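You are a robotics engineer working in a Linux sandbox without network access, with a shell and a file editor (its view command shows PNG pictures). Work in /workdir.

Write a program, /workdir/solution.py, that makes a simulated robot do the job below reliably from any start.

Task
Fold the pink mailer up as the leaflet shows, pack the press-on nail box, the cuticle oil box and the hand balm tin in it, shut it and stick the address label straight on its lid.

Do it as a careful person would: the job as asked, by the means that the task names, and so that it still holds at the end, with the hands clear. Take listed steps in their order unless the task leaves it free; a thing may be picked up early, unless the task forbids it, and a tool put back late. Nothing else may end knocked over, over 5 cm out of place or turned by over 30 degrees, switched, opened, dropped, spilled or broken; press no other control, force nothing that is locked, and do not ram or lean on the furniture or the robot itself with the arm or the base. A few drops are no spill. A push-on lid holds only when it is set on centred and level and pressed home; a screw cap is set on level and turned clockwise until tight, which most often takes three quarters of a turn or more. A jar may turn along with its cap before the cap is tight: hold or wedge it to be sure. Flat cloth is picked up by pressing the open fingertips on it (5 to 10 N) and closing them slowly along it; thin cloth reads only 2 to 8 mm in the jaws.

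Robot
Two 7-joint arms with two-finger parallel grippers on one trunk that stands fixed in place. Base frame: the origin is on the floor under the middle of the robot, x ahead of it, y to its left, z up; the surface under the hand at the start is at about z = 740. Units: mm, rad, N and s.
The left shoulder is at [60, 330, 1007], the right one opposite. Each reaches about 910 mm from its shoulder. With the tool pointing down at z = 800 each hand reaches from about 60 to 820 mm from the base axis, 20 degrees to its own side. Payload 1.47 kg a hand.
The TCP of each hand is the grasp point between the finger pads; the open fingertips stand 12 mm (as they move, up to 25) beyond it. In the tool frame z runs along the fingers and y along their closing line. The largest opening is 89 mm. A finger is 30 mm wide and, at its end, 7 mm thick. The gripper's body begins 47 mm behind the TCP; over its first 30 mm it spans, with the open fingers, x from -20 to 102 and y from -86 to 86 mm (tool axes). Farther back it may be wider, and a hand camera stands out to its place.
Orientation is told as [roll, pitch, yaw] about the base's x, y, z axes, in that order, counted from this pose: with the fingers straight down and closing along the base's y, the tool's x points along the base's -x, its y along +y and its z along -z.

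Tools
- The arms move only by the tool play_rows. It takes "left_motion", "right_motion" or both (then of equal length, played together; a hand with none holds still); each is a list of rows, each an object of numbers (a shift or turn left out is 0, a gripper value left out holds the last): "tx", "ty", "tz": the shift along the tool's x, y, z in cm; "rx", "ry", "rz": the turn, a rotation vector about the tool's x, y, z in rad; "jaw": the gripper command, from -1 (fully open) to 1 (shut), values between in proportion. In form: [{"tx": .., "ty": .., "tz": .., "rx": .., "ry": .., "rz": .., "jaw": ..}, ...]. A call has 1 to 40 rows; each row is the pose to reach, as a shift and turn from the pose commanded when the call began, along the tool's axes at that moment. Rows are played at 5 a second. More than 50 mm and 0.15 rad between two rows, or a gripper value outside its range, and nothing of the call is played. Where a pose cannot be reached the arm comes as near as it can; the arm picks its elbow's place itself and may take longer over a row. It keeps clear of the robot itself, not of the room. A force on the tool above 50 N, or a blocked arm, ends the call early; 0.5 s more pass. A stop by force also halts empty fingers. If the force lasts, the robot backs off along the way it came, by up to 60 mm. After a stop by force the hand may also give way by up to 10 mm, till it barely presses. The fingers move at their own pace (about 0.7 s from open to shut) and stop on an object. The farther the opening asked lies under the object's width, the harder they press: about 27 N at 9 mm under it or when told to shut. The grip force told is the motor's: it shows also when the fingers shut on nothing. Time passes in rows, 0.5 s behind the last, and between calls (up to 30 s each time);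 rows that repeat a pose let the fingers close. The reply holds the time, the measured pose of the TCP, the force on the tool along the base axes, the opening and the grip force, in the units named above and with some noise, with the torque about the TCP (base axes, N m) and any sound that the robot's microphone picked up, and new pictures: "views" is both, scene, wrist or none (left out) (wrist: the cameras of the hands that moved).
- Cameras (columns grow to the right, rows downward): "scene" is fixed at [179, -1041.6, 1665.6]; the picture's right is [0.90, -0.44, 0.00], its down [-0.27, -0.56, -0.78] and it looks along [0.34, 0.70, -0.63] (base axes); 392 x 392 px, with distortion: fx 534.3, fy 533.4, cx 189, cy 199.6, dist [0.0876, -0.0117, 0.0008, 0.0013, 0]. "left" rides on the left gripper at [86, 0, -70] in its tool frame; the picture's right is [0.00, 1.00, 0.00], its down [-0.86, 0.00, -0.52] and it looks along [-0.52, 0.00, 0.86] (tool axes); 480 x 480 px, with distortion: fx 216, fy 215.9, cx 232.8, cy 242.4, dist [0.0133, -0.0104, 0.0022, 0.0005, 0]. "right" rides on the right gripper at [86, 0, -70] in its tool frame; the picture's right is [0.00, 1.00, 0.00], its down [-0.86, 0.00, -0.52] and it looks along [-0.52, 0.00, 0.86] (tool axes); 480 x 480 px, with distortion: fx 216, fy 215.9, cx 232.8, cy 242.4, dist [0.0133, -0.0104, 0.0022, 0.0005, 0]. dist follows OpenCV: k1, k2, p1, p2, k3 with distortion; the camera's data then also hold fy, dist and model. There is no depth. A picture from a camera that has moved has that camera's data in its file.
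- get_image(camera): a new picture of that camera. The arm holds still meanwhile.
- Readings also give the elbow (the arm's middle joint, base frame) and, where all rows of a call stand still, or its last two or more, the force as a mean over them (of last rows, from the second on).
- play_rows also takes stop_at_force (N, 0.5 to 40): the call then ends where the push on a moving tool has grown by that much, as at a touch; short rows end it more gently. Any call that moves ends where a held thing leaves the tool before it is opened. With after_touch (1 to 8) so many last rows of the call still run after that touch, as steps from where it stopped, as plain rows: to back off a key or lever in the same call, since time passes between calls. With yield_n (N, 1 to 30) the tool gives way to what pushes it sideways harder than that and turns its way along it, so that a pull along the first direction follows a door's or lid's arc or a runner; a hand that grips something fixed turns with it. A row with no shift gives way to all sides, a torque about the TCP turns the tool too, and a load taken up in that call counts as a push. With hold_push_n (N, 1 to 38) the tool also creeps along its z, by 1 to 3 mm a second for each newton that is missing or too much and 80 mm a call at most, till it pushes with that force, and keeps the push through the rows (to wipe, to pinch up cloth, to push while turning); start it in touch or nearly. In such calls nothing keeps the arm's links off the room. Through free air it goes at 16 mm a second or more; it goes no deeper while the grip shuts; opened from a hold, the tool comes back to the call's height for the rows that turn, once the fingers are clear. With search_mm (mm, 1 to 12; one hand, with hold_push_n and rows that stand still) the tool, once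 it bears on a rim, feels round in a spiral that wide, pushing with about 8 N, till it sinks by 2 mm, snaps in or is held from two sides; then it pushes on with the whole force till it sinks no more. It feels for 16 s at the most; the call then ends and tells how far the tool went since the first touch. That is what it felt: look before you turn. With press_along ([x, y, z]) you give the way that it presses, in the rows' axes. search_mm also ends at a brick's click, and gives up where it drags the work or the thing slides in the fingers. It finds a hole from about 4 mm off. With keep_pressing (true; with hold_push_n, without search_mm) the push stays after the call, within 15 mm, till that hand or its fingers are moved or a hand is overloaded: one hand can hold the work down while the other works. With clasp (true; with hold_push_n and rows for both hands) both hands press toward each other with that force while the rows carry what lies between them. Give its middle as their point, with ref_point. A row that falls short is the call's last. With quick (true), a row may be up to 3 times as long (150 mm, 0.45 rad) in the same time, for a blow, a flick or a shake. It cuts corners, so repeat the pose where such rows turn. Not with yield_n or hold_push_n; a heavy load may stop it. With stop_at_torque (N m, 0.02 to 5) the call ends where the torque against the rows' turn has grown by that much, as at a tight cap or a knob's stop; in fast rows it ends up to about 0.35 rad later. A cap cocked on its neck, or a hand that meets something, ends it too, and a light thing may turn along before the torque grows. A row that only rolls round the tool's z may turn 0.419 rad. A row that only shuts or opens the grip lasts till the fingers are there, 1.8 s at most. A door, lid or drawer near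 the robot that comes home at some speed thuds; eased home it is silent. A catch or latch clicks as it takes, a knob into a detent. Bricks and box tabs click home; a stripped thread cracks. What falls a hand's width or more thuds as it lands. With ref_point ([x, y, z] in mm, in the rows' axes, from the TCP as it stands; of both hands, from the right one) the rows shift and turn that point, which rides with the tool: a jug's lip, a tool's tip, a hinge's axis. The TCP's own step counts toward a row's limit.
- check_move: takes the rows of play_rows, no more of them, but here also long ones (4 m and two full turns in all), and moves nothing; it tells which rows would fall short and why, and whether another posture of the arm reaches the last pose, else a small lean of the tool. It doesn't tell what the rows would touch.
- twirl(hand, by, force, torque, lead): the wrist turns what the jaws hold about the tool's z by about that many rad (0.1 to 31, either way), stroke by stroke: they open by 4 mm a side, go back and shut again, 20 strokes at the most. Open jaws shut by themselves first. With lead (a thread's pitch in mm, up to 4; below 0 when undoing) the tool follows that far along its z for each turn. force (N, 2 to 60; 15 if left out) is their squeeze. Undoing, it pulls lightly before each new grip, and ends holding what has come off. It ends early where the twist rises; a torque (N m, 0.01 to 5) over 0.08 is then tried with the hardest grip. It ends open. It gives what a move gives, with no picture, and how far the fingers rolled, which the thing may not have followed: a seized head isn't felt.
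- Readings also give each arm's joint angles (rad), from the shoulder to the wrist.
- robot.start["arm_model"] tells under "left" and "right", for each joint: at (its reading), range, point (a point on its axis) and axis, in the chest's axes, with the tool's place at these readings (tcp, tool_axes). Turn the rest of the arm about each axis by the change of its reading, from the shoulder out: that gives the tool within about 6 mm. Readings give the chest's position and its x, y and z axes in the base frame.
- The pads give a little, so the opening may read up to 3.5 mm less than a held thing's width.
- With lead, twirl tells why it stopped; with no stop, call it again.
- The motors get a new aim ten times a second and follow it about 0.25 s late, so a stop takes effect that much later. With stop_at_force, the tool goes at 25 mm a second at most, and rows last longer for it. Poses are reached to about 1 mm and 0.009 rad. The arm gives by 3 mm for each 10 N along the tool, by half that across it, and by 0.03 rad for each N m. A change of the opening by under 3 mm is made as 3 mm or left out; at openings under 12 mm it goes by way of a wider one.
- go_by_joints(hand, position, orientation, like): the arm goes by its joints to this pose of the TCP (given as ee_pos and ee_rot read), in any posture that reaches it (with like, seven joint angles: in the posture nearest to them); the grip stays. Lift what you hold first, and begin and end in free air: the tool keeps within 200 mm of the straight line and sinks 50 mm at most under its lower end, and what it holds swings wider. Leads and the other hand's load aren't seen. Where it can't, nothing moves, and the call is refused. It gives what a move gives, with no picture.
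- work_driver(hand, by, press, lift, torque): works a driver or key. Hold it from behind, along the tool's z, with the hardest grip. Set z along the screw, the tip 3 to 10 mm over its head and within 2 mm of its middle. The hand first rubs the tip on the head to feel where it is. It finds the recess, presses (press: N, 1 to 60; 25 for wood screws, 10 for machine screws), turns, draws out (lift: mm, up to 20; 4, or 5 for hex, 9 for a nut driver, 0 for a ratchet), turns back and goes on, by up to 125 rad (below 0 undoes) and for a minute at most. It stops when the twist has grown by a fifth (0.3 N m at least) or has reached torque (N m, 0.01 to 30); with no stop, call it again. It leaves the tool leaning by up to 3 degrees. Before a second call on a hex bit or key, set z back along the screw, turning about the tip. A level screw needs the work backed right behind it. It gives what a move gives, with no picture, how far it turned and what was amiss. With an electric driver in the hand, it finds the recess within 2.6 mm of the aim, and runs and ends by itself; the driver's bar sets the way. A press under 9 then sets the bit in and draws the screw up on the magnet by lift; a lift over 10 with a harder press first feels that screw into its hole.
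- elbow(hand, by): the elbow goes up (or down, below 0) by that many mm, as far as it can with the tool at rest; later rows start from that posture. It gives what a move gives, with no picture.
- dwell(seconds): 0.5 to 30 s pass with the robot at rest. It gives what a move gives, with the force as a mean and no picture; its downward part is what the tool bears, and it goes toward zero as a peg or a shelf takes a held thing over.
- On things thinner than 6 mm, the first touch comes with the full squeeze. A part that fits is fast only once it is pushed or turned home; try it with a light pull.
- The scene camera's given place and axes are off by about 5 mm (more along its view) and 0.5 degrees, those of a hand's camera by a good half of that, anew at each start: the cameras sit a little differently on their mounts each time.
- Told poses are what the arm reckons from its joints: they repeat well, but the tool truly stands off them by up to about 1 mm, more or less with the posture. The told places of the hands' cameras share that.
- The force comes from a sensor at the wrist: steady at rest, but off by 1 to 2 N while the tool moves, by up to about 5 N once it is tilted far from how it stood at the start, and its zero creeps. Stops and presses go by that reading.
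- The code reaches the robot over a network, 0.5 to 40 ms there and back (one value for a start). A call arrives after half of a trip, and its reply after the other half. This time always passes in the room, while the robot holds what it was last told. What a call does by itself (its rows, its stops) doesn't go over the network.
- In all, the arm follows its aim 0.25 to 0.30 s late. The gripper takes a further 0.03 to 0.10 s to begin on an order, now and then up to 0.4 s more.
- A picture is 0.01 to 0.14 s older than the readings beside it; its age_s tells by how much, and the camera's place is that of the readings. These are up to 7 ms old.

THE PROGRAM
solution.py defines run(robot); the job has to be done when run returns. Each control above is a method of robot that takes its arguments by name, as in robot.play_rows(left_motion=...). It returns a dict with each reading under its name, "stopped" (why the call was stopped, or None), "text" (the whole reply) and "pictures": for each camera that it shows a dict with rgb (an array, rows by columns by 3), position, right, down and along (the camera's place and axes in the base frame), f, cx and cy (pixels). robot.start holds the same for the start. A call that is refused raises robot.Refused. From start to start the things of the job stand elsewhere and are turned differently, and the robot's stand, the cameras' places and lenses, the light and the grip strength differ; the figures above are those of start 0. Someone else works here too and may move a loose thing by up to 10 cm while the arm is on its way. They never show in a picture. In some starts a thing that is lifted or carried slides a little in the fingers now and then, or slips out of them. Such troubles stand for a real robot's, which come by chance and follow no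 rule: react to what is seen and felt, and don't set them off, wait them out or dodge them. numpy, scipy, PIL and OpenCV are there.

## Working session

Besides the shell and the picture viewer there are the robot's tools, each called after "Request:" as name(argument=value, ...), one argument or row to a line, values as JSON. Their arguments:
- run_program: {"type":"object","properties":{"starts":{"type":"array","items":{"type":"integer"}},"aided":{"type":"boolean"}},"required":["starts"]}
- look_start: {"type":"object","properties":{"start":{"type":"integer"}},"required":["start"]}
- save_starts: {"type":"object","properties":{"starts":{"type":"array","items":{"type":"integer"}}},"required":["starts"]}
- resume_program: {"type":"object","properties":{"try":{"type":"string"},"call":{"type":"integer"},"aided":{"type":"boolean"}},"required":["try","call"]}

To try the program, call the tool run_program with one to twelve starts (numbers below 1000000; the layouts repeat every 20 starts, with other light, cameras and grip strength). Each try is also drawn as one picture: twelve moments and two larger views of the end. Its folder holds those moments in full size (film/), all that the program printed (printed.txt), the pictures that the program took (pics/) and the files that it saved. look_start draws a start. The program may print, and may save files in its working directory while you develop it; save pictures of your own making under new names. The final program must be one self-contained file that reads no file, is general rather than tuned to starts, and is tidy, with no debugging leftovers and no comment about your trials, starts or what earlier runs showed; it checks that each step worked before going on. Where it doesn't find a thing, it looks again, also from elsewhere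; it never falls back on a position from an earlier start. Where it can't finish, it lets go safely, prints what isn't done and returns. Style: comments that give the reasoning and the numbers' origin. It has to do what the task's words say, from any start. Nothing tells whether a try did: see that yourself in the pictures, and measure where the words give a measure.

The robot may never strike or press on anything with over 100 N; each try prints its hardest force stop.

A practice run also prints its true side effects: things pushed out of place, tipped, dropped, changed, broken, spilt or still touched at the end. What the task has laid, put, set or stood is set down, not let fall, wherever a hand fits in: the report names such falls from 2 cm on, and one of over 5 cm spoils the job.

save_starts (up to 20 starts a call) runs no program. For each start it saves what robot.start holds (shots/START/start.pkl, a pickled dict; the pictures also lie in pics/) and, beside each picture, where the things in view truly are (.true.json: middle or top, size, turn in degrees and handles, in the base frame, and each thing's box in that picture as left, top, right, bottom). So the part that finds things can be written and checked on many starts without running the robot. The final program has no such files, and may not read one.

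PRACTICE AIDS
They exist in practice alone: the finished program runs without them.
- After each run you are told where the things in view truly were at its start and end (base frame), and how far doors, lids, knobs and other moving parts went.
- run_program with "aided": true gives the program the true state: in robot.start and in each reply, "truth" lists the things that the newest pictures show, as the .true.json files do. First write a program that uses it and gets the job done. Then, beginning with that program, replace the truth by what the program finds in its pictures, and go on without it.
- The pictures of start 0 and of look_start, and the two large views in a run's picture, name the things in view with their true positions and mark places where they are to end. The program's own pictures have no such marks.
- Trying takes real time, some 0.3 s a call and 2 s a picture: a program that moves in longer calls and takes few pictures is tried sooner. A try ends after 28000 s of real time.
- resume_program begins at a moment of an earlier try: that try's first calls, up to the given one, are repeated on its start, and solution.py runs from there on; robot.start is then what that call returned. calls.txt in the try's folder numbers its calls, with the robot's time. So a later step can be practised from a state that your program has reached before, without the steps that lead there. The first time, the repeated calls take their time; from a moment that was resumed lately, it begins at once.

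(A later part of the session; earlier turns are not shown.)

View /workdir/v/a.png

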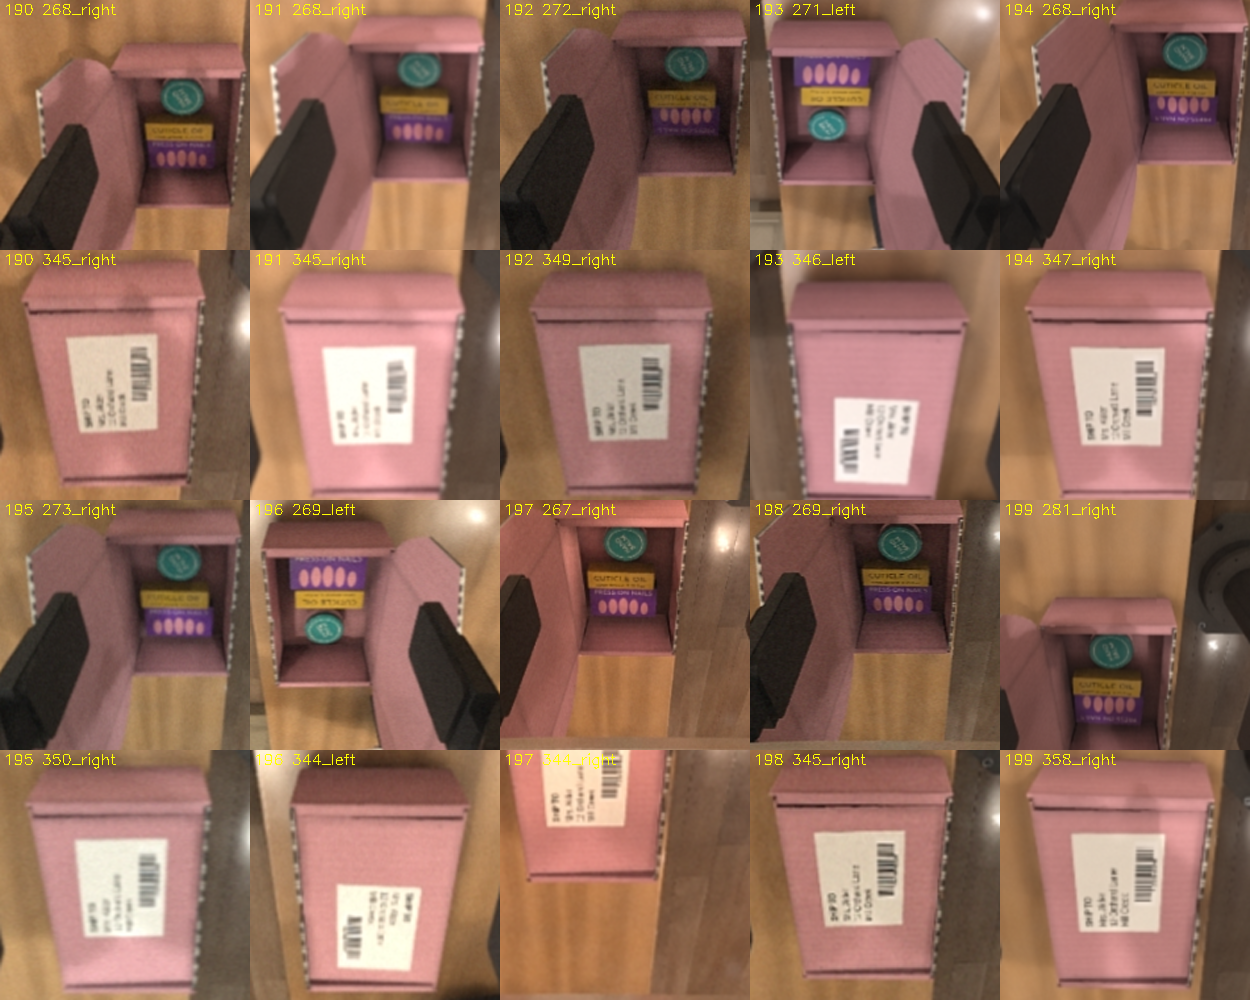

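```bash
cd /workdir; for s in 190 199 192 195; do echo $s; ls runs/106_start$s/pics | grep png | sed 's/.png//; s/_left/L/; s/_right/R/' | tr '\n' ' ' | cut -c1-600; echo; done; grep -v "play_rows\|get_image\|go_by" runs/106_*/calls.txt | head
```

```text
190
000L 000R 000_scene 005L 006R 009L 010R 012L 013R 016L 017R 019L 020R 023L 024R 029L 030R 047L 048R 055R 056L 074R 075L 077R 078L 090L 091R 099L 100R 105L 106R 117R 118L 125R 126L 130R 131L 149L 150R 154L 155R 176R 177L 202R 203L 207L 208R 211L 218R 224L 225R 228L 235R 241L 242R 250L 256R 263L 264R 268R 269L 296R 297L 312L 313R 315R 317R 324L 326L 340L 345R 346L 

199
000L 000R 000_scene 003L 004R 009L 010R 012L 013R 016L 017R 019L 020R 023L 024R 029L 030R 047L 048R 054R 055L 074R 075L 077R 078L 089L 090R 098L 100R 105L 106R 117R 118L 125R 126L 132R 133L 151L 152R 157L 158R 178R 179L 204R 205L 210L 211R 214L 217L 218R 222L 228R 235L 236R 239L 246R 253L 254R 263L 269R 276L 277R 281R 282L 309R 310L 326L 327R 329R 331R 338L 340L 354L 358R 359L 

192
000L 000R 000_scene 003L 004R 008L 009R 011L 012R 015L 016R 018L 019R 022L 023R 028L 029R 046L 047R 054R 055L 073R 074L 076R 077L 089L 090R 098L 099R 104L 105R 116R 117L 124R 125L 131R 132L 150L 151R 155L 156R 177R 178L 203R 204L 209L 210R 213L 220R 226L 227R 230L 237R 244L 245R 254L 260R 267L 268R 272R 273L 301R 302L 317L 318R 320R 322R 329L 331L 345L 349R 350L 

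195
000L 000R 000_scene 003L 004R 007L 008R 010L 011R 014L 015R 017L 018R 021L 022R 027L 028R 045L 046R 052R 053L 071R 072L 075R 076L 089L 090R 100L 101R 106L 107R 118R 119L 127R 128L 132R 133L 151L 152R 156L 157R 178R 179L 204R 205L 210L 211R 214L 221R 227L 228R 231L 238R 245L 246R 254L 260R 268L 269R 273R 274L 302R 303L 318L 319R 321R 323R 329L 332L 346L 350R 351L 
```

Request:
run_program(
  starts=[200,201,202,203,204,205,206,207,208,209],
)

```text
start 200: the program ran to its end; ended at 600 s after 315 calls; force stops 0; side effects: none; picture: runs/107_start200/film.png
truly, at the start (base frame, mm): pink mailer middle [543.0, -113.0, 741.0], turned -74.0 degrees; press-on nail box middle [511.0, 213.0, 748.0], turned -100.0 degrees; pink mailer inside top [546.0, -112.0, 743.0], turned -74.0 degrees; cuticle oil box middle [623.0, 210.0, 750.0], turned 48.0 degrees; hand balm tin middle [696.0, 126.0, 749.0], turned -86.0 degrees; address label middle [532.0, -436.0, 815.0], turned -99.0 degrees; pink mailer right front ear middle [493.0, -254.0, 741.0], turned to -0.0 degrees (shut 90.0, open 0.0); pink mailer front wall middle [458.0, -138.0, 741.0], turned to 0.0 degrees (shut 90.0, open 0.0); pink mailer right outer wall middle [579.0, -236.0, 741.0], turned to -0.0 degrees (shut 90.0, open 0.0); pink mailer left inner wall middle [488.0, 72.0, 741.0], turned to 0.0 degrees (shut 90.0, open 0.0); pink mailer right wall top middle [588.0, -267.0, 741.0], turned to 0.0 degrees (shut 90.0, open 0.0); pink mailer left wall top middle [497.0, 41.0, 741.0], turned to 0.0 degrees (shut 90.0, open 0.0); pink mailer right inner wall middle [597.0, -298.0, 741.0], turned to 0.0 degrees (shut 90.0, open 0.0); pink mailer left outer wall middle [507.0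, 10.0, 741.0], turned to -0.0 degrees (shut 90.0, open 0.0); label feeder middle [583.0, -443.0, 777.0], turned -99.0 degrees; pink mailer left front ear middle [425.0, -21.0, 741.0], turned to -0.0 degrees (shut 90.0, open 0.0)
truly, at the end (base frame, mm): address label middle [454.0, -145.0, 800.0], turned -91.0 degrees; label feeder middle [583.0, -443.0, 777.0], turned -99.0 degrees; pink mailer left wall top middle [452.0, -29.0, 801.0], turned to 87.9 degrees (shut 90.0, open 0.0); pink mailer right wall top middle [452.0, -220.0, 801.0], turned to 89.1 degrees (shut 90.0, open 0.0); pink mailer left outer wall middle [452.0, -26.0, 771.0], turned to 89.5 degrees (shut 90.0, open 0.0); pink mailer right outer wall middle [452.0, -223.0, 771.0], turned to 89.5 degrees (shut 90.0, open 0.0); pink mailer left lid wing middle [453.0, -38.0, 776.0], turned to 91.4 degrees (shut 90.0, open 0.0); pink mailer left inner wall middle [452.0, -33.0, 772.0], turned to 91.4 degrees (shut 90.0, open 0.0); pink mailer right inner wall middle [452.0, -216.0, 772.0], turned to 90.2 degrees (shut 90.0, open 0.0); pink mailer right lid wing middle [453.0, -207.0, 777.0], turned to 103.2 degrees (shut 90.0, open 0.0); pink mailer lid middle [453.0, -125.0, 798.0], turned to 91.5 degrees (shut 90.0, open 0.0); pink mailer front wall middle [393.0, -125.0, 771.0], turned to 89.4 degrees (shut 90.0, open 0.0); pink mailer back wall middle [511.0, -125.0, 771.0], turned to 90.8 degrees (shut 90.0, open 0.0)
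truly, parts that move: pink mailer right front ear turns from 90 (shut) to 0 (open) degrees: -0 at the start, -0 to 91.5 on the way, 89.5 at the end; pink mailer front wall turns from 90 (shut) to 0 (open) degrees: 0 at the start, -21.2 to 92.3 on the way, 89.4 at the end; pink mailer right outer wall turns from 90 (shut) to 0 (open) degrees: -0 at the start, -0 to 90.4 on the way, 89.5 at the end; pink mailer left inner wall turns from 90 (shut) to 0 (open) degrees: 0 at the start, 0 to 100.6 on the way, 91.4 at the end; pink mailer right wall top turns from 90 (shut) to 0 (open) degrees: 0 at the start, 0 to 99.3 on the way, 89.1 at the end; pink mailer left wall top turns from 90 (shut) to 0 (open) degrees: 0 at the start, 0 to 99.1 on the way, 87.9 at the end; pink mailer right inner wall turns from 90 (shut) to 0 (open) degrees: 0 at the start, 0 to 100.4 on the way, 90.2 at the end; pink mailer left outer wall turns from 90 (shut) to 0 (open) degrees: -0 at the start, -1.9 to 90.4 on the way, 89.5 at the end

start 201: the program ran to its end; ended at 594 s after 315 calls; force stops 0; side effects: none; picture: runs/107_start201/film.png
truly, at the start (base frame, mm): pink mailer middle [591.0, -167.0, 741.0], turned -109.0 degrees; press-on nail box middle [573.0, 176.0, 748.0], turned 54.0 degrees; pink mailer inside top [595.0, -168.0, 743.0], turned -109.0 degrees; cuticle oil box middle [668.0, 158.0, 750.0], turned -67.0 degrees; hand balm tin middle [765.0, 102.0, 749.0], turned -95.0 degrees; address label middle [614.0, -435.0, 815.0], turned -96.0 degrees; pink mailer right front ear middle [469.0, -252.0, 741.0], turned to -0.0 degrees (shut 90.0, open 0.0); pink mailer right inner wall middle [527.0, -349.0, 741.0], turned to 0.0 degrees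 (shut 90.0, open 0.0); pink mailer right wall top middle [538.0, -318.0, 741.0], turned to 0.0 degrees (shut 90.0, open 0.0); pink mailer right outer wall middle [549.0, -287.0, 741.0], turned to -0.0 degrees (shut 90.0, open 0.0); pink mailer front wall middle [508.0, -137.0, 741.0], turned to 0.0 degrees (shut 90.0, open 0.0); pink mailer right back ear middle [634.0, -310.0, 741.0], turned to 0.0 degrees (shut 90.0, open 0.0); label feeder middle [664.0, -440.0, 777.0], turned -96.0 degrees; pink mailer back wall middle [675.0, -196.0, 741.0], turned to -0.0 degrees (shut 90.0, open 0.0); pink mailer right lid wing middle [722.0, -328.0, 741.0], turned to 0.0 degrees (shut 90.0, open 0.0); pink mailer left front ear middle [549.0, -23.0, 741.0], turned to -0.0 degrees (shut 90.0, open 0.0)
truly, at the end (base frame, mm): address label middle [502.0, -173.0, 800.0], turned -89.0 degrees; pink mailer right wall top middle [500.0, -249.0, 801.0], turned to 87.3 degrees (shut 90.0, open 0.0); pink mailer left wall top middle [500.0, -58.0, 801.0], turned to 82.4 degrees (shut 90.0, open 0.0); label feeder middle [664.0, -440.0, 777.0], turned -96.0 degrees; pink mailer right outer wall middle [500.0, -252.0, 771.0], turned to 89.5 degrees (shut 90.0, open 0.0); pink mailer left outer wall middle [500.0, -55.0, 771.0], turned to 89.6 degrees (shut 90.0, open 0.0); pink mailer right inner wall middle [500.0, -245.0, 772.0], turned to 92.0 degrees (shut 90.0, open 0.0); pink mailer left inner wall middle [500.0, -62.0, 772.0], turned to 96.8 degrees (shut 90.0, open 0.0); pink mailer right lid wing middle [500.0, -236.0, 777.0], turned to 103.2 degrees (shut 90.0, open 0.0); pink mailer lid middle [500.0, -154.0, 798.0], turned to 91.5 degrees (shut 90.0, open 0.0); pink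 mailer front wall middle [440.0, -154.0, 771.0], turned to 89.4 degrees (shut 90.0, open 0.0); pink mailer back wall middle [558.0, -154.0, 771.0], turned to 90.8 degrees (shut 90.0, open 0.0)
truly, parts that move: pink mailer right front ear turns from 90 (shut) to 0 (open) degrees: -0 at the start, -0 to 91.4 on the way, 89.5 at the end; pink mailer right inner wall turns from 90 (shut) to 0 (open) degrees: 0 at the start, 0 to 100.2 on the way, 92 at the end; pink mailer right wall top turns from 90 (shut) to 0 (open) degrees: 0 at the start, 0 to 99 on the way, 87.3 at the end; pink mailer right outer wall turns from 90 (shut) to 0 (open) degrees: -0 at the start, -0 to 90.4 on the way, 89.5 at the end; pink mailer front wall turns from 90 (shut) to 0 (open) degrees: 0 at the start, -23.9 to 92.3 on the way, 89.4 at the end; pink mailer right back ear turns from 90 (shut) to 0 (open) degrees: 0 at the start, 0 to 91.2 on the way, 89.5 at the end; pink mailer back wall turns from 90 (shut) to 0 (open) degrees: -0 at the start, -0 to 137.8 on the way, 90.8 at the end; pink mailer right lid wing turns from 90 (shut) to 0 (open) degrees: 0 at the start, -1.2 to 172 on the way, 103.2 at the end

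start 202: the program ran to its end; ended at 584 s after 314 calls; force stops 0; side effects: none; picture: runs/107_start202/film.png
truly, at the start (base frame, mm): pink mailer middle [489.0, -63.0, 741.0], turned -96.0 degrees; press-on nail box middle [468.0, 258.0, 748.0], turned -52.0 degrees; pink mailer inside top [493.0, -63.0, 743.0], turned -96.0 degrees; cuticle oil box middle [557.0, 268.0, 750.0], turned -105.0 degrees; hand balm tin middle [640.0, 169.0, 749.0], turned -104.0 degrees; address label middle [481.0, -393.0, 815.0], turned -83.0 degrees; pink mailer left inner wall middle [509.0, 130.0, 741.0], turned to 0.0 degrees (shut 90.0, open 0.0); pink mailer left wall top middle [506.0, 97.0, 741.0], turned to 0.0 degrees (shut 90.0, open 0.0); pink mailer left front ear middle [415.0, 67.0, 741.0], turned to -0.0 degrees (shut 90.0, open 0.0); pink mailer left outer wall middle [502.0, 65.0, 741.0], turned to -0.0 degrees (shut 90.0, open 0.0); pink mailer right front ear middle [390.0, -174.0, 741.0], turned to -0.0 degrees (shut 90.0, open 0.0); pink mailer right wall top middle [473.0, -223.0, 741.0], turned to 0.0 degrees (shut 90.0, open 0.0); pink mailer right outer wall middle [477.0, -190.0, 741.0], turned to -0.0 degrees (shut 90.0, open 0.0); pink mailer right inner wall middle [470.0, -255.0, 741.0], turned to 0.0 degrees (shut 90.0, open 0.0); pink mailer left back ear middle [588.0, 49.0, 741.0], turned to 0.0 degrees (shut 90.0, open 0.0); pink mailer right back ear middle [564.0, -192.0, 741.0], turned to 0.0 degrees (shut 90.0, open 0.0)
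truly, at the end (base frame, mm): address label middle [411.0, -100.0, 800.0], turned -91.0 degrees; label feeder middle [531.0, -387.0, 777.0], turned -83.0 degrees; pink mailer left wall top middle [410.0, 18.0, 801.0], turned to 84.9 degrees (shut 90.0, open 0.0); pink mailer right wall top middle [409.0, -173.0, 801.0], turned to 87.2 degrees (shut 90.0, open 0.0); pink mailer left outer wall middle [410.0, 21.0, 771.0], turned to 89.5 degrees (shut 90.0, open 0.0); pink mailer right outer wall middle [409.0, -176.0, 771.0], turned to 89.5 degrees (shut 90.0, open 0.0); pink mailer left inner wall middle [410.0, 14.0, 772.0], turned to 94.4 degrees (shut 90.0, open 0.0); pink mailer left lid wing middle [410.0, 9.0, 776.0], turned to 92.0 degrees (shut 90.0, open 0.0); pink mailer right inner wall middle [409.0, -169.0, 772.0], turned to 92.1 degrees (shut 90.0, open 0.0); pink mailer right lid wing middle [410.0, -160.0, 777.0], turned to 103.2 degrees (shut 90.0, open 0.0); pink mailer lid middle [410.0, -78.0, 798.0], turned to 91.5 degrees (shut 90.0, open 0.0); pink mailer front wall middle [350.0, -77.0, 771.0], turned to 89.4 degrees (shut 90.0, open 0.0); pink mailer back wall middle [468.0, -78.0, 771.0], turned to 90.8 degrees (shut 90.0, open 0.0)
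truly, parts that move: pink mailer left inner wall turns from 90 (shut) to 0 (open) degrees: 0 at the start, 0 to 100.4 on the way, 94.4 at the end; pink mailer left wall top turns from 90 (shut) to 0 (open) degrees: 0 at the start, 0 to 98.1 on the way, 84.9 at the end; pink mailer left front ear turns from 90 (shut) to 0 (open) degrees: -0 at the start, -0 to 90.1 on the way, 89.5 at the end; pink mailer left outer wall turns from 90 (shut) to 0 (open) degrees: -0 at the start, -2 to 90.4 on the way, 89.5 at the end; pink mailer right front ear turns from 90 (shut) to 0 (open) degrees: -0 at the start, -0 to 91.9 on the way, 89.5 at the end; pink mailer right wall top turns from 90 (shut) to 0 (open) degrees: 0 at the start, 0 to 99.3 on the way, 87.2 at the end; pink mailer right outer wall turns from 90 (shut) to 0 (open) degrees: -0 at the start, -0 to 90.4 on the way, 89.5 at the end; pink mailer right inner wall turns from 90 (shut) to 0 (open) degrees: 0 at the start, 0 to 101 on the way, 92.1 at the end

start 203: the program ran to its end; ended at 602 s after 329 calls; force stops 0; side effects: none; picture: runs/107_start203/film.png
truly, at the start (base frame, mm): pink mailer middle [553.0, 11.0, 741.0], turned -81.0 degrees; press-on nail box middle [516.0, 360.0, 748.0], turned -118.0 degrees; pink mailer inside top [557.0, 11.0, 743.0], turned -81.0 degrees; cuticle oil box middle [615.0, 373.0, 750.0], turned -75.0 degrees; hand balm tin middle [713.0, 284.0, 749.0], turned -83.0 degrees; address label middle [553.0, -314.0, 815.0], turned -61.0 degrees; pink mailer front wall middle [466.0, -3.0, 741.0], turned to 0.0 degrees (shut 90.0, open 0.0); pink mailer right front ear middle [486.0, -123.0, 741.0], turned to -0.0 degrees (shut 90.0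, open 0.0); pink mailer left inner wall middle [523.0, 201.0, 741.0], turned to 0.0 degrees (shut 90.0, open 0.0); pink mailer left front ear middle [448.0, 117.0, 741.0], turned to -0.0 degrees (shut 90.0, open 0.0); pink mailer left wall top middle [528.0, 169.0, 741.0], turned to 0.0 degrees (shut 90.0, open 0.0); pink mailer right outer wall middle [573.0, -116.0, 741.0], turned to -0.0 degrees (shut 90.0, open 0.0); pink mailer right wall top middle [578.0, -148.0, 741.0], turned to 0.0 degrees (shut 90.0, open 0.0); pink mailer left outer wall middle [533.0, 137.0, 741.0], turned to -0.0 degrees (shut 90.0, open 0.0); pink mailer right inner wall middle [583.0, -180.0, 741.0], turned to 0.0 degrees (shut 90.0, open 0.0); pink mailer back wall middle [640.0, 24.0, 741.0], turned to -0.0 degrees (shut 90.0, open 0.0)
truly, at the end (base frame, mm): address label middle [446.0, -62.0, 800.0], turned -90.0 degrees; pink mailer right wall top middle [447.0, -138.0, 801.0], turned to 86.4 degrees (shut 90.0, open 0.0); pink mailer left wall top middle [445.0, 53.0, 801.0], turned to 87.6 degrees (shut 90.0, open 0.0); label feeder middle [598.0, -289.0, 777.0], turned -61.0 degrees; pink mailer right outer wall middle [447.0, -141.0, 771.0], turned to 89.5 degrees (shut 90.0, open 0.0); pink mailer left outer wall middle [445.0, 56.0, 771.0], turned to 89.5 degrees (shut 90.0, open 0.0); pink mailer right inner wall middle [447.0, -134.0, 772.0], turned to 92.9 degrees (shut 90.0, open 0.0); pink mailer left inner wall middle [445.0, 49.0, 772.0], turned to 91.7 degrees (shut 90.0, open 0.0); pink mailer right lid wing middle [448.0, -124.0, 777.0], turned to 103.2 degrees (shut 90.0, open 0.0); pink mailer lid middle [447.0, -42.0, 798.0], turned to 91.5 degrees (shut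 90.0, open 0.0); pink mailer front wall middle [387.0, -43.0, 771.0], turned to 89.4 degrees (shut 90.0, open 0.0); pink mailer back wall middle [505.0, -42.0, 771.0], turned to 90.8 degrees (shut 90.0, open 0.0)
truly, parts that move: pink mailer front wall turns from 90 (shut) to 0 (open) degrees: 0 at the start, -20.9 to 92.3 on the way, 89.4 at the end; pink mailer right front ear turns from 90 (shut) to 0 (open) degrees: -0 at the start, -0 to 91.2 on the way, 89.5 at the end; pink mailer left inner wall turns from 90 (shut) to 0 (open) degrees: 0 at the start, 0 to 100.3 on the way, 91.7 at the end; pink mailer left front ear turns from 90 (shut) to 0 (open) degrees: -0 at the start, -0 to 90 on the way, 89.5 at the end; pink mailer left wall top turns from 90 (shut) to 0 (open) degrees: 0 at the start, 0 to 99 on the way, 87.6 at the end; pink mailer right outer wall turns from 90 (shut) to 0 (open) degrees: -0 at the start, -0 to 90.4 on the way, 89.5 at the end; pink mailer right wall top turns from 90 (shut) to 0 (open) degrees: 0 at the start, 0 to 99.4 on the way, 86.4 at the end; pink mailer left outer wall turns from 90 (shut) to 0 (open) degrees: -0 at the start, -1.5 to 90.4 on the way, 89.5 at the end

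start 204: the program ran to its end; ended at 603 s after 322 calls; force stops 0; side effects: none; picture: runs/107_start204/film.png
truly, at the start (base frame, mm): pink mailer middle [552.0, -115.0, 741.0], turned -78.0 degrees; press-on nail box middle [544.0, 143.0, 748.0], turned 173.0 degrees; pink mailer inside top [555.0, -114.0, 743.0], turned -78.0 degrees; cuticle oil box middle [630.0, 234.0, 750.0], turned -120.0 degrees; hand balm tin middle [706.0, 119.0, 749.0], turned -99.0 degrees; address label middle [558.0, -429.0, 815.0], turned -95.0 degrees; pink mailer left inner wall middle [512.0, 74.0, 741.0], turned to 0.0 degrees (shut 90.0, open 0.0); pink mailer left wall top middle [518.0, 43.0, 741.0], turned to 0.0 degrees (shut 90.0, open 0.0); pink mailer left front ear middle [441.0, -14.0, 741.0], turned to -0.0 degrees (shut 90.0, open 0.0); pink mailer left outer wall middle [525.0, 11.0, 741.0], turned to -0.0 degrees (shut 90.0, open 0.0); pink mailer left back ear middle [612.0, 22.0, 741.0], turned to 0.0 degrees (shut 90.0, open 0.0); pink mailer front wall middle [465.0, -133.0, 741.0], turned to 0.0 degrees (shut 90.0, open 0.0); pink mailer right front ear middle [491.0, -251.0, 741.0], turned to -0.0 degrees (shut 90.0, open 0.0); pink mailer right outer wall middle [578.0, -240.0, 741.0], turned to -0.0 degrees (shut 90.0, open 0.0); pink mailer right wall top middle [585.0, -272.0, 741.0], turned to 0.0 degrees (shut 90.0, open 0.0); pink mailer right inner wall middle [591.0, -304.0, 741.0], turned to 0.0 degrees (shut 90.0, open 0.0)
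truly, at the end (base frame, mm): address label middle [447.0, -193.0, 800.0], turned -91.0 degrees; pink mailer left wall top middle [446.0, -78.0, 801.0], turned to 87.0 degrees (shut 90.0, open 0.0); pink mailer right wall top middle [445.0, -268.0, 801.0], turned to 85.1 degrees (shut 90.0, open 0.0); pink mailer left outer wall middle [446.0, -75.0, 771.0], turned to 89.5 degrees (shut 90.0, open 0.0); pink mailer right outer wall middle [445.0, -272.0, 771.0], turned to 89.5 degrees (shut 90.0, open 0.0); label feeder middle [609.0, -434.0, 777.0], turned -95.0 degrees; pink mailer left lid wing middle [446.0, -86.0, 776.0], turned to 91.1 degrees (shut 90.0, open 0.0); pink mailer left inner wall middle [446.0, -82.0, 772.0], turned to 92.3 degrees (shut 90.0, open 0.0); pink mailer right inner wall middle [445.0, -264.0, 772.0], turned to 94.1 degrees (shut 90.0, open 0.0); pink mailer lid middle [446.0, -173.0, 798.0], turned to 91.5 degrees (shut 90.0, open 0.0); pink mailer front wall middle [386.0, -173.0, 771.0], turned to 89.4 degrees (shut 90.0, open 0.0); pink mailer back wall middle [504.0, -173.0, 771.0], turned to 90.8 degrees (shut 90.0, open 0.0)
truly, parts that move: pink mailer left inner wall turns from 90 (shut) to 0 (open) degrees: 0 at the start, 0 to 100.9 on the way, 92.3 at the end; pink mailer left wall top turns from 90 (shut) to 0 (open) degrees: 0 at the start, 0 to 98.1 on the way, 87 at the end; pink mailer left front ear turns from 90 (shut) to 0 (open) degrees: -0 at the start, -0 to 90.1 on the way, 89.5 at the end; pink mailer left outer wall turns from 90 (shut) to 0 (open) degrees: -0 at the start, -2.1 to 90.4 on the way, 89.5 at the end; pink mailer left back ear turns from 90 (shut) to 0 (open) degrees: 0 at the start, 0 to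 90.1 on the way, 89.5 at the end; pink mailer front wall turns from 90 (shut) to 0 (open) degrees: 0 at the start, -17.6 to 92.5 on the way, 89.4 at the end; pink mailer right front ear turns from 90 (shut) to 0 (open) degrees: -0 at the start, -0 to 90.8 on the way, 89.5 at the end; pink mailer right outer wall turns from 90 (shut) to 0 (open) degrees: -0 at the start, -0 to 90.4 on the way, 89.5 at the end

start 205: the program ran to its end; ended at 588 s after 311 calls; force stops 0; side effects: none; picture: runs/107_start205/film.png
truly, at the start (base frame, mm): pink mailer middle [541.0, 91.0, 741.0], turned -83.0 degrees; press-on nail box middle [512.0, 423.0, 748.0], turned 52.0 degrees; pink mailer inside top [545.0, 91.0, 743.0], turned -83.0 degrees; cuticle oil box middle [616.0, 423.0, 750.0], turned 5.0 degrees; hand balm tin middle [719.0, 356.0, 749.0], turned -84.0 degrees; address label middle [590.0, -250.0, 815.0], turned -82.0 degrees; pink mailer left inner wall middle [519.0, 283.0, 741.0], turned to 0.0 degrees (shut 90.0, open 0.0); pink mailer left wall top middle [523.0, 251.0, 741.0], turned to 0.0 degrees (shut 90.0, open 0.0); pink mailer left front ear middle [440.0, 201.0, 741.0], turned to -0.0 degrees (shut 90.0, open 0.0); pink mailer right front ear middle [468.0, -39.0, 741.0], turned to -0.0 degrees (shut 90.0, open 0.0); pink mailer left outer wall middle [526.0, 218.0, 741.0], turned to -0.0 degrees (shut 90.0, open 0.0); pink mailer right outer wall middle [555.0, -36.0, 741.0], turned to -0.0 degrees (shut 90.0, open 0.0); pink mailer right wall top middle [559.0, -69.0, 741.0], turned to 0.0 degrees (shut 90.0, open 0.0); pink mailer right inner wall middle [563.0, -101.0, 741.0], turned to 0.0 degrees (shut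 90.0, open 0.0); pink mailer front wall middle [453.0, 81.0, 741.0], turned to 0.0 degrees (shut 90.0, open 0.0); pink mailer left back ear middle [614.0, 221.0, 741.0], turned to 0.0 degrees (shut 90.0, open 0.0)
truly, at the end (base frame, mm): address label middle [448.0, -83.0, 800.0], turned -91.0 degrees; pink mailer left wall top middle [446.0, 33.0, 801.0], turned to 86.9 degrees (shut 90.0, open 0.0); pink mailer right wall top middle [447.0, -158.0, 801.0], turned to 85.5 degrees (shut 90.0, open 0.0); pink mailer left outer wall middle [446.0, 36.0, 771.0], turned to 89.5 degrees (shut 90.0, open 0.0); pink mailer right outer wall middle [447.0, -161.0, 771.0], turned to 89.5 degrees (shut 90.0, open 0.0); pink mailer left inner wall middle [446.0, 29.0, 772.0], turned to 92.4 degrees (shut 90.0, open 0.0); pink mailer left lid wing middle [447.0, 24.0, 776.0], turned to 91.5 degrees (shut 90.0, open 0.0); pink mailer right inner wall middle [447.0, -154.0, 772.0], turned to 93.8 degrees (shut 90.0, open 0.0); label feeder middle [641.0, -242.0, 777.0], turned -82.0 degrees; pink mailer lid middle [447.0, -62.0, 798.0], turned to 91.5 degrees (shut 90.0, open 0.0); pink mailer front wall middle [387.0, -63.0, 771.0], turned to 89.4 degrees (shut 90.0, open 0.0); pink mailer back wall middle [505.0, -62.0, 771.0], turned to 90.8 degrees (shut 90.0, open 0.0)
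truly, parts that move: pink mailer left inner wall turns from 90 (shut) to 0 (open) degrees: 0 at the start, 0 to 100.3 on the way, 92.4 at the end; pink mailer left wall top turns from 90 (shut) to 0 (open) degrees: 0 at the start, 0 to 98.5 on the way, 86.9 at the end; pink mailer left front ear turns from 90 (shut) to 0 (open) degrees: -0 at the start, -0 to 90.1 on the way, 89.5 at the end; pink mailer right front ear turns from 90 (shut) to 0 (open) degrees: -0 at the start, -0 to 91.9 on the way, 89.5 at the end; pink mailer left outer wall turns from 90 (shut) to 0 (open) degrees: -0 at the start, -1.8 to 90.4 on the way, 89.5 at the end; pink mailer right outer wall turns from 90 (shut) to 0 (open) degrees: -0 at the start, -0 to 90.4 on the way, 89.5 at the end; pink mailer right wall top turns from 90 (shut) to 0 (open) degrees: 0 at the start, 0 to 99.1 on the way, 85.5 at the end; pink mailer right inner wall turns from 90 (shut) to 0 (open) degrees: 0 at the start, 0 to 100.1 on the way, 93.8 at the end

start 206: the program ran to its end; ended at 593 s after 314 calls; force stops 0; side effects: none; picture: runs/107_start206/film.png
truly, at the start (base frame, mm): pink mailer middle [550.0, -32.0, 741.0], turned -98.0 degrees; press-on nail box middle [516.0, 259.0, 748.0], turned -20.0 degrees; pink mailer inside top [554.0, -33.0, 743.0], turned -98.0 degrees; cuticle oil box middle [600.0, 323.0, 750.0], turned -97.0 degrees; hand balm tin middle [698.0, 213.0, 749.0], turned -101.0 degrees; address label middle [538.0, -340.0, 815.0], turned -96.0 degrees; pink mailer right front ear middle [447.0, -141.0, 741.0], turned to -0.0 degrees (shut 90.0, open 0.0); pink mailer right outer wall middle [533.0, -159.0, 741.0], turned to -0.0 degrees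 (shut 90.0, open 0.0); pink mailer right wall top middle [528.0, -192.0, 741.0], turned to 0.0 degrees (shut 90.0, open 0.0); pink mailer right inner wall middle [524.0, -224.0, 741.0], turned to 0.0 degrees (shut 90.0, open 0.0); pink mailer front wall middle [462.0, -21.0, 741.0], turned to 0.0 degrees (shut 90.0, open 0.0); pink mailer left inner wall middle [575.0, 159.0, 741.0], turned to 0.0 degrees (shut 90.0, open 0.0); pink mailer left front ear middle [479.0, 99.0, 741.0], turned to -0.0 degrees (shut 90.0, open 0.0); pink mailer left wall top middle [571.0, 127.0, 741.0], turned to 0.0 degrees (shut 90.0, open 0.0); pink mailer right back ear middle [620.0, -164.0, 741.0], turned to 0.0 degrees (shut 90.0, open 0.0); pink mailer left outer wall middle [566.0, 94.0, 741.0], turned to -0.0 degrees (shut 90.0, open 0.0)
truly, at the end (base frame, mm): address label middle [451.0, -86.0, 800.0], turned -91.0 degrees; pink mailer right wall top middle [449.0, -159.0, 801.0], turned to 88.1 degrees (shut 90.0, open 0.0); pink mailer left wall top middle [452.0, 31.0, 801.0], turned to 89.0 degrees (shut 90.0, open 0.0); label feeder middle [589.0, -345.0, 777.0], turned -96.0 degrees; pink mailer right outer wall middle [449.0, -162.0, 771.0], turned to 89.5 degrees (shut 90.0, open 0.0); pink mailer left outer wall middle [452.0, 35.0, 771.0], turned to 89.5 degrees (shut 90.0, open 0.0); pink mailer right inner wall middle [449.0, -155.0, 772.0], turned to 91.2 degrees (shut 90.0, open 0.0); pink mailer left lid wing middle [452.0, 23.0, 776.0], turned to 91.2 degrees (shut 90.0, open 0.0); pink mailer left inner wall middle [452.0, 28.0, 772.0], turned to 90.3 degrees (shut 90.0, open 0.0); pink mailer lid middle [451.0, -64.0, 798.0], turned to 91.5 degrees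 (shut 90.0, open 0.0); pink mailer front wall middle [391.0, -63.0, 771.0], turned to 89.4 degrees (shut 90.0, open 0.0); pink mailer back wall middle [509.0, -65.0, 771.0], turned to 90.8 degrees (shut 90.0, open 0.0)
truly, parts that move: pink mailer right front ear turns from 90 (shut) to 0 (open) degrees: -0 at the start, -0 to 91.3 on the way, 89.5 at the end; pink mailer right outer wall turns from 90 (shut) to 0 (open) degrees: -0 at the start, -0 to 90.4 on the way, 89.5 at the end; pink mailer right wall top turns from 90 (shut) to 0 (open) degrees: 0 at the start, 0 to 99.2 on the way, 88.1 at the end; pink mailer right inner wall turns from 90 (shut) to 0 (open) degrees: 0 at the start, 0 to 100.5 on the way, 91.2 at the end; pink mailer front wall turns from 90 (shut) to 0 (open) degrees: 0 at the start, -24.1 to 92.3 on the way, 89.4 at the end; pink mailer left inner wall turns from 90 (shut) to 0 (open) degrees: 0 at the start, 0 to 100.1 on the way, 90.3 at the end; pink mailer left front ear turns from 90 (shut) to 0 (open) degrees: -0 at the start, -0 to 90.1 on the way, 89.5 at the end; pink mailer left wall top turns from 90 (shut) to 0 (open) degrees: 0 at the start, 0 to 99.1 on the way, 89 at the end

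start 207: the program ran to its end; ended at 585 s after 315 calls; force stops 0; side effects: none; picture: runs/107_start207/film.png
truly, at the start (base frame, mm): pink mailer middle [506.0, 24.0, 741.0], turned -70.0 degrees; press-on nail box middle [443.0, 340.0, 748.0], turned -18.0 degrees; pink mailer inside top [510.0, 26.0, 743.0], turned -70.0 degrees; cuticle oil box middle [549.0, 312.0, 750.0], turned 112.0 degrees; hand balm tin middle [639.0, 301.0, 749.0], turned -82.0 degrees; address label middle [531.0, -294.0, 815.0], turned -85.0 degrees; pink mailer right front ear middle [466.0, -120.0, 741.0], turned to -0.0 degrees (shut 90.0, open 0.0); pink mailer left lid wing middle [634.0, 187.0, 741.0], turned to 0.0 degrees (shut 90.0, open 0.0); pink mailer left back ear middle [546.0, 168.0, 741.0], turned to 0.0 degrees (shut 90.0, open 0.0); pink mailer left inner wall middle [439.0, 205.0, 741.0], turned to 0.0 degrees (shut 90.0, open 0.0); pink mailer right outer wall middle [551.0, -96.0, 741.0], turned to -0.0 degrees (shut 90.0, open 0.0); pink mailer right wall top middle [562.0, -127.0, 741.0], turned to 0.0 degrees (shut 90.0, open 0.0); pink mailer front wall middle [423.0, -7.0, 741.0], turned to 0.0 degrees (shut 90.0, open 0.0); pink mailer left wall top middle [450.0, 175.0, 741.0], turned to 0.0 degrees (shut 90.0, open 0.0); pink mailer right inner wall middle [573.0, -157.0, 741.0], turned to 0.0 degrees (shut 90.0, open 0.0); pink mailer left outer wall middle [462.0, 144.0, 741.0], turned to -0.0 degrees (shut 90.0, open 0.0)
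truly, at the end (base frame, mm): address label middle [458.0, -47.0, 800.0], turned -90.0 degrees; label feeder middle [582.0, -290.0, 777.0], turned -85.0 degrees; pink mailer right wall top middle [457.0, -121.0, 801.0], turned to 88.9 degrees (shut 90.0, open 0.0); pink mailer left wall top middle [457.0, 69.0, 801.0], turned to 86.5 degrees (shut 90.0, open 0.0); pink mailer right outer wall middle [457.0, -125.0, 771.0], turned to 89.5 degrees (shut 90.0, open 0.0); pink mailer left outer wall middle [457.0, 72.0, 771.0], turned to 89.5 degrees (shut 90.0, open 0.0); pink mailer right inner wall middle [457.0, -118.0, 772.0], turned to 90.4 degrees (shut 90.0, open 0.0); pink mailer left inner wall middle [457.0, 65.0, 772.0], turned to 92.8 degrees (shut 90.0, open 0.0); pink mailer left lid wing middle [458.0, 60.0, 776.0], turned to 91.9 degrees (shut 90.0, open 0.0); pink mailer lid middle [458.0, -26.0, 798.0], turned to 91.5 degrees (shut 90.0, open 0.0); pink mailer front wall middle [398.0, -26.0, 771.0], turned to 89.4 degrees (shut 90.0, open 0.0); pink mailer back wall middle [516.0, -26.0, 771.0], turned to 90.8 degrees (shut 90.0, open 0.0)
truly, parts that move: pink mailer right front ear turns from 90 (shut) to 0 (open) degrees: -0 at the start, -0 to 91.5 on the way, 89.5 at the end; pink mailer left lid wing turns from 90 (shut) to 0 (open) degrees: 0 at the start, 0 to 172 on the way, 91.9 at the end; pink mailer left back ear turns from 90 (shut) to 0 (open) degrees: 0 at the start, -0.5 to 90.1 on the way, 89.5 at the end; pink mailer left inner wall turns from 90 (shut) to 0 (open) degrees: 0 at the start, 0 to 100.7 on the way, 92.8 at the end; pink mailer right outer wall turns from 90 (shut) to 0 (open) degrees: -0 at the start, -0 to 90.4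 on the way, 89.5 at the end; pink mailer right wall top turns from 90 (shut) to 0 (open) degrees: 0 at the start, 0 to 99.1 on the way, 88.9 at the end; pink mailer front wall turns from 90 (shut) to 0 (open) degrees: 0 at the start, -21.9 to 92.4 on the way, 89.4 at the end; pink mailer left wall top turns from 90 (shut) to 0 (open) degrees: 0 at the start, 0 to 98.1 on the way, 86.5 at the end

start 208: the program ran to its end; ended at 605 s after 326 calls; force stops 0; side effects: none; picture: runs/107_start208/film.png
truly, at the start (base frame, mm): pink mailer middle [502.0, -87.0, 741.0], turned -93.0 degrees; press-on nail box middle [469.0, 211.0, 748.0], turned -91.0 degrees; pink mailer inside top [506.0, -87.0, 743.0], turned -93.0 degrees; cuticle oil box middle [577.0, 215.0, 750.0], turned -66.0 degrees; hand balm tin middle [638.0, 133.0, 749.0], turned -90.0 degrees; address label middle [537.0, -437.0, 815.0], turned -92.0 degrees; label feeder middle [588.0, -438.0, 777.0], turned -92.0 degrees; pink mailer right inner wall middle [492.0, -279.0, 741.0], turned to 0.0 degrees (shut 90.0, open 0.0); pink mailer right wall top middle [494.0, -247.0, 741.0], turned to 0.0 degrees (shut 90.0, open 0.0); pink mailer right back ear middle [583.0, -212.0, 741.0], turned to 0.0 degrees (shut 90.0, open 0.0); pink mailer right outer wall middle [496.0, -214.0, 741.0], turned to -0.0 degrees (shut 90.0, open 0.0); pink mailer right lid wing middle [673.0, -204.0, 741.0], turned to 0.0 degrees (shut 90.0, open 0.0); pink mailer right front ear middle [409.0, -203.0, 741.0], turned to -0.0 degrees (shut 90.0, open 0.0); pink mailer back wall middle [591.0, -91.0, 741.0], turned to -0.0 degrees (shut 90.0, open 0.0); pink mailer left inner wall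 middle [512.0, 106.0, 741.0], turned to 0.0 degrees (shut 90.0, open 0.0); pink mailer lid middle [677.0, -95.0, 741.0], turned to -0.0 degrees (shut 90.0, open 0.0)
truly, at the end (base frame, mm): address label middle [452.0, -133.0, 800.0], turned -92.0 degrees; pink mailer left wall top middle [453.0, -17.0, 801.0], turned to 86.0 degrees (shut 90.0, open 0.0); pink mailer right wall top middle [449.0, -207.0, 801.0], turned to 85.6 degrees (shut 90.0, open 0.0); label feeder middle [588.0, -438.0, 777.0], turned -92.0 degrees; pink mailer left outer wall middle [453.0, -14.0, 771.0], turned to 89.5 degrees (shut 90.0, open 0.0); pink mailer right outer wall middle [449.0, -211.0, 771.0], turned to 89.5 degrees (shut 90.0, open 0.0); pink mailer left inner wall middle [453.0, -21.0, 772.0], turned to 93.3 degrees (shut 90.0, open 0.0); pink mailer left lid wing middle [453.0, -26.0, 776.0], turned to 92.5 degrees (shut 90.0, open 0.0); pink mailer right inner wall middle [449.0, -203.0, 772.0], turned to 93.7 degrees (shut 90.0, open 0.0); pink mailer lid middle [452.0, -112.0, 798.0], turned to 91.5 degrees (shut 90.0, open 0.0); pink mailer front wall middle [391.0, -111.0, 771.0], turned to 89.4 degrees (shut 90.0, open 0.0); pink mailer back wall middle [509.0, -113.0, 771.0], turned to 90.8 degrees (shut 90.0, open 0.0)
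truly, parts that move: pink mailer right inner wall turns from 90 (shut) to 0 (open) degrees: 0 at the start, 0 to 100.3 on the way, 93.7 at the end; pink mailer right wall top turns from 90 (shut) to 0 (open) degrees: 0 at the start, 0 to 99 on the way, 85.6 at the end; pink mailer right back ear turns from 90 (shut) to 0 (open) degrees: 0 at the start, 0 to 91 on the way, 89.5 at the end; pink mailer right outer wall turns from 90 (shut) to 0 (open) degrees: -0 at the start, -0 to 90.4 on the way, 89.5 at the end; pink mailer right lid wing turns from 90 (shut) to 0 (open) degrees: 0 at the start, -1.3 to 172 on the way, 103.2 at the end; pink mailer right front ear turns from 90 (shut) to 0 (open) degrees: -0 at the start, -0.1 to 91.2 on the way, 89.5 at the end; pink mailer back wall turns from 90 (shut) to 0 (open) degrees: -0 at the start, -0 to 137.9 on the way, 90.8 at the end; pink mailer left inner wall turns from 90 (shut) to 0 (open) degrees: 0 at the start, 0 to 100.8 on the way, 93.3 at the end

start 209: the program ran to its end; ended at 583 s after 317 calls; force stops 0; side effects: none; picture: runs/107_start209/film.png
truly, at the start (base frame, mm): pink mailer middle [556.0, -98.0, 741.0], turned -97.0 degrees; press-on nail box middle [508.0, 201.0, 748.0], turned 47.0 degrees; pink mailer inside top [560.0, -98.0, 743.0], turned -97.0 degrees; cuticle oil box middle [608.0, 197.0, 750.0], turned -104.0 degrees; hand balm tin middle [686.0, 189.0, 749.0], turned -95.0 degrees; address label middle [527.0, -396.0, 815.0], turned -91.0 degrees; pink mailer right front ear middle [454.0, -206.0, 741.0], turned to -0.0 degrees (shut 90.0, open 0.0); pink mailer front wall middle [469.0, -86.0, 741.0], turned to 0.0 degrees (shut 90.0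, open 0.0); pink mailer left front ear middle [486.0, 34.0, 741.0], turned to -0.0 degrees (shut 90.0, open 0.0); pink mailer left inner wall middle [581.0, 94.0, 741.0], turned to 0.0 degrees (shut 90.0, open 0.0); pink mailer right outer wall middle [540.0, -224.0, 741.0], turned to -0.0 degrees (shut 90.0, open 0.0); pink mailer left wall top middle [577.0, 62.0, 741.0], turned to 0.0 degrees (shut 90.0, open 0.0); pink mailer right wall top middle [536.0, -257.0, 741.0], turned to 0.0 degrees (shut 90.0, open 0.0); pink mailer left outer wall middle [573.0, 29.0, 741.0], turned to -0.0 degrees (shut 90.0, open 0.0); pink mailer right inner wall middle [531.0, -289.0, 741.0], turned to 0.0 degrees (shut 90.0, open 0.0); pink mailer right back ear middle [627.0, -229.0, 741.0], turned to 0.0 degrees (shut 90.0, open 0.0)
truly, at the end (base frame, mm): address label middle [458.0, -153.0, 800.0], turned -90.0 degrees; label feeder middle [578.0, -397.0, 777.0], turned -91.0 degrees; pink mailer right wall top middle [455.0, -227.0, 801.0], turned to 88.9 degrees (shut 90.0, open 0.0); pink mailer left wall top middle [455.0, -37.0, 801.0], turned to 85.5 degrees (shut 90.0, open 0.0); pink mailer right outer wall middle [455.0, -231.0, 771.0], turned to 89.5 degrees (shut 90.0, open 0.0); pink mailer left outer wall middle [455.0, -34.0, 771.0], turned to 89.5 degrees (shut 90.0, open 0.0); pink mailer right inner wall middle [455.0, -223.0, 772.0], turned to 90.4 degrees (shut 90.0, open 0.0); pink mailer left inner wall middle [455.0, -41.0, 772.0], turned to 93.8 degrees (shut 90.0, open 0.0); pink mailer right lid wing middle [456.0, -214.0, 777.0], turned to 103.2 degrees (shut 90.0, open 0.0); pink mailer lid middle [456.0, -132.0, 798.0], turned to 91.5 degrees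 (shut 90.0, open 0.0); pink mailer front wall middle [396.0, -132.0, 771.0], turned to 89.4 degrees (shut 90.0, open 0.0); pink mailer back wall middle [514.0, -132.0, 771.0], turned to 90.8 degrees (shut 90.0, open 0.0)
truly, parts that move: pink mailer right front ear turns from 90 (shut) to 0 (open) degrees: -0 at the start, -0 to 91.6 on the way, 89.5 at the end; pink mailer front wall turns from 90 (shut) to 0 (open) degrees: 0 at the start, -22.4 to 92.3 on the way, 89.4 at the end; pink mailer left front ear turns from 90 (shut) to 0 (open) degrees: -0 at the start, -0 to 90.1 on the way, 89.5 at the end; pink mailer left inner wall turns from 90 (shut) to 0 (open) degrees: 0 at the start, 0 to 100.2 on the way, 93.8 at the end; pink mailer right outer wall turns from 90 (shut) to 0 (open) degrees: -0 at the start, -0 to 90.4 on the way, 89.5 at the end; pink mailer left wall top turns from 90 (shut) to 0 (open) degrees: 0 at the start, 0 to 98.2 on the way, 85.5 at the end; pink mailer right wall top turns from 90 (shut) to 0 (open) degrees: 0 at the start, 0 to 99.3 on the way, 88.9 at the end; pink mailer left outer wall turns from 90 (shut) to 0 (open) degrees: -0 at the start, -2.1 to 90.4 on the way, 89.5 at the end
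```

```bash
cd /workdir; cat runs/107_*/printed.txt | wc -c; python3 ends.py 107; for s in 200 203 204 208; do echo $s; ls runs/107_start$s/pics | grep png | sed 's/.png//; s/_left/L/; s/_right/R/' | tr '\n' ' ' | cut -c150-600; echo; done
```

```text
0
200
 104L 105R 116R 117L 124R 125L 131R 132L 150L 151R 156L 157R 177R 178L 203R 204L 209L 210R 213L 220R 226L 227R 230L 237R 243L 244R 252L 258R 265L 266R 270R 271L 298R 299L 315L 316R 318R 321R 327L 329L 343L 347R 348L 

203
 103L 104R 115R 116L 124R 125L 128R 129L 147L 148R 153L 154R 175R 176L 201R 202L 206L 207R 210L 217R 223L 224R 227L 234R 240L 241R 249L 256L 257R 261L 263L 264R 267L 273R 280L 281R 285R 286L 313R 314L 330L 331R 333R 335R 342L 344L 358L 362R 363L 

204
 105L 106R 117R 118L 126R 127L 132R 133L 151L 152R 157L 158R 178R 179L 205R 206L 210L 211R 214L 219L 220R 223L 230R 236L 237R 240L 247R 253L 254R 262L 268R 275L 276R 280R 281L 308R 309L 324L 325R 327R 329R 336L 338L 352L 356R 357L 

208
 103L 104R 115R 116L 124R 125L 130R 131L 149L 150R 155L 156R 181R 182L 207R 208L 213L 214R 217L 220L 221R 224L 231R 237L 238R 242L 248R 254L 255R 263L 269R 276L 277R 281R 282L 310R 311L 327L 328R 330R 332R 338L 340L 354L 359R 360L 
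```

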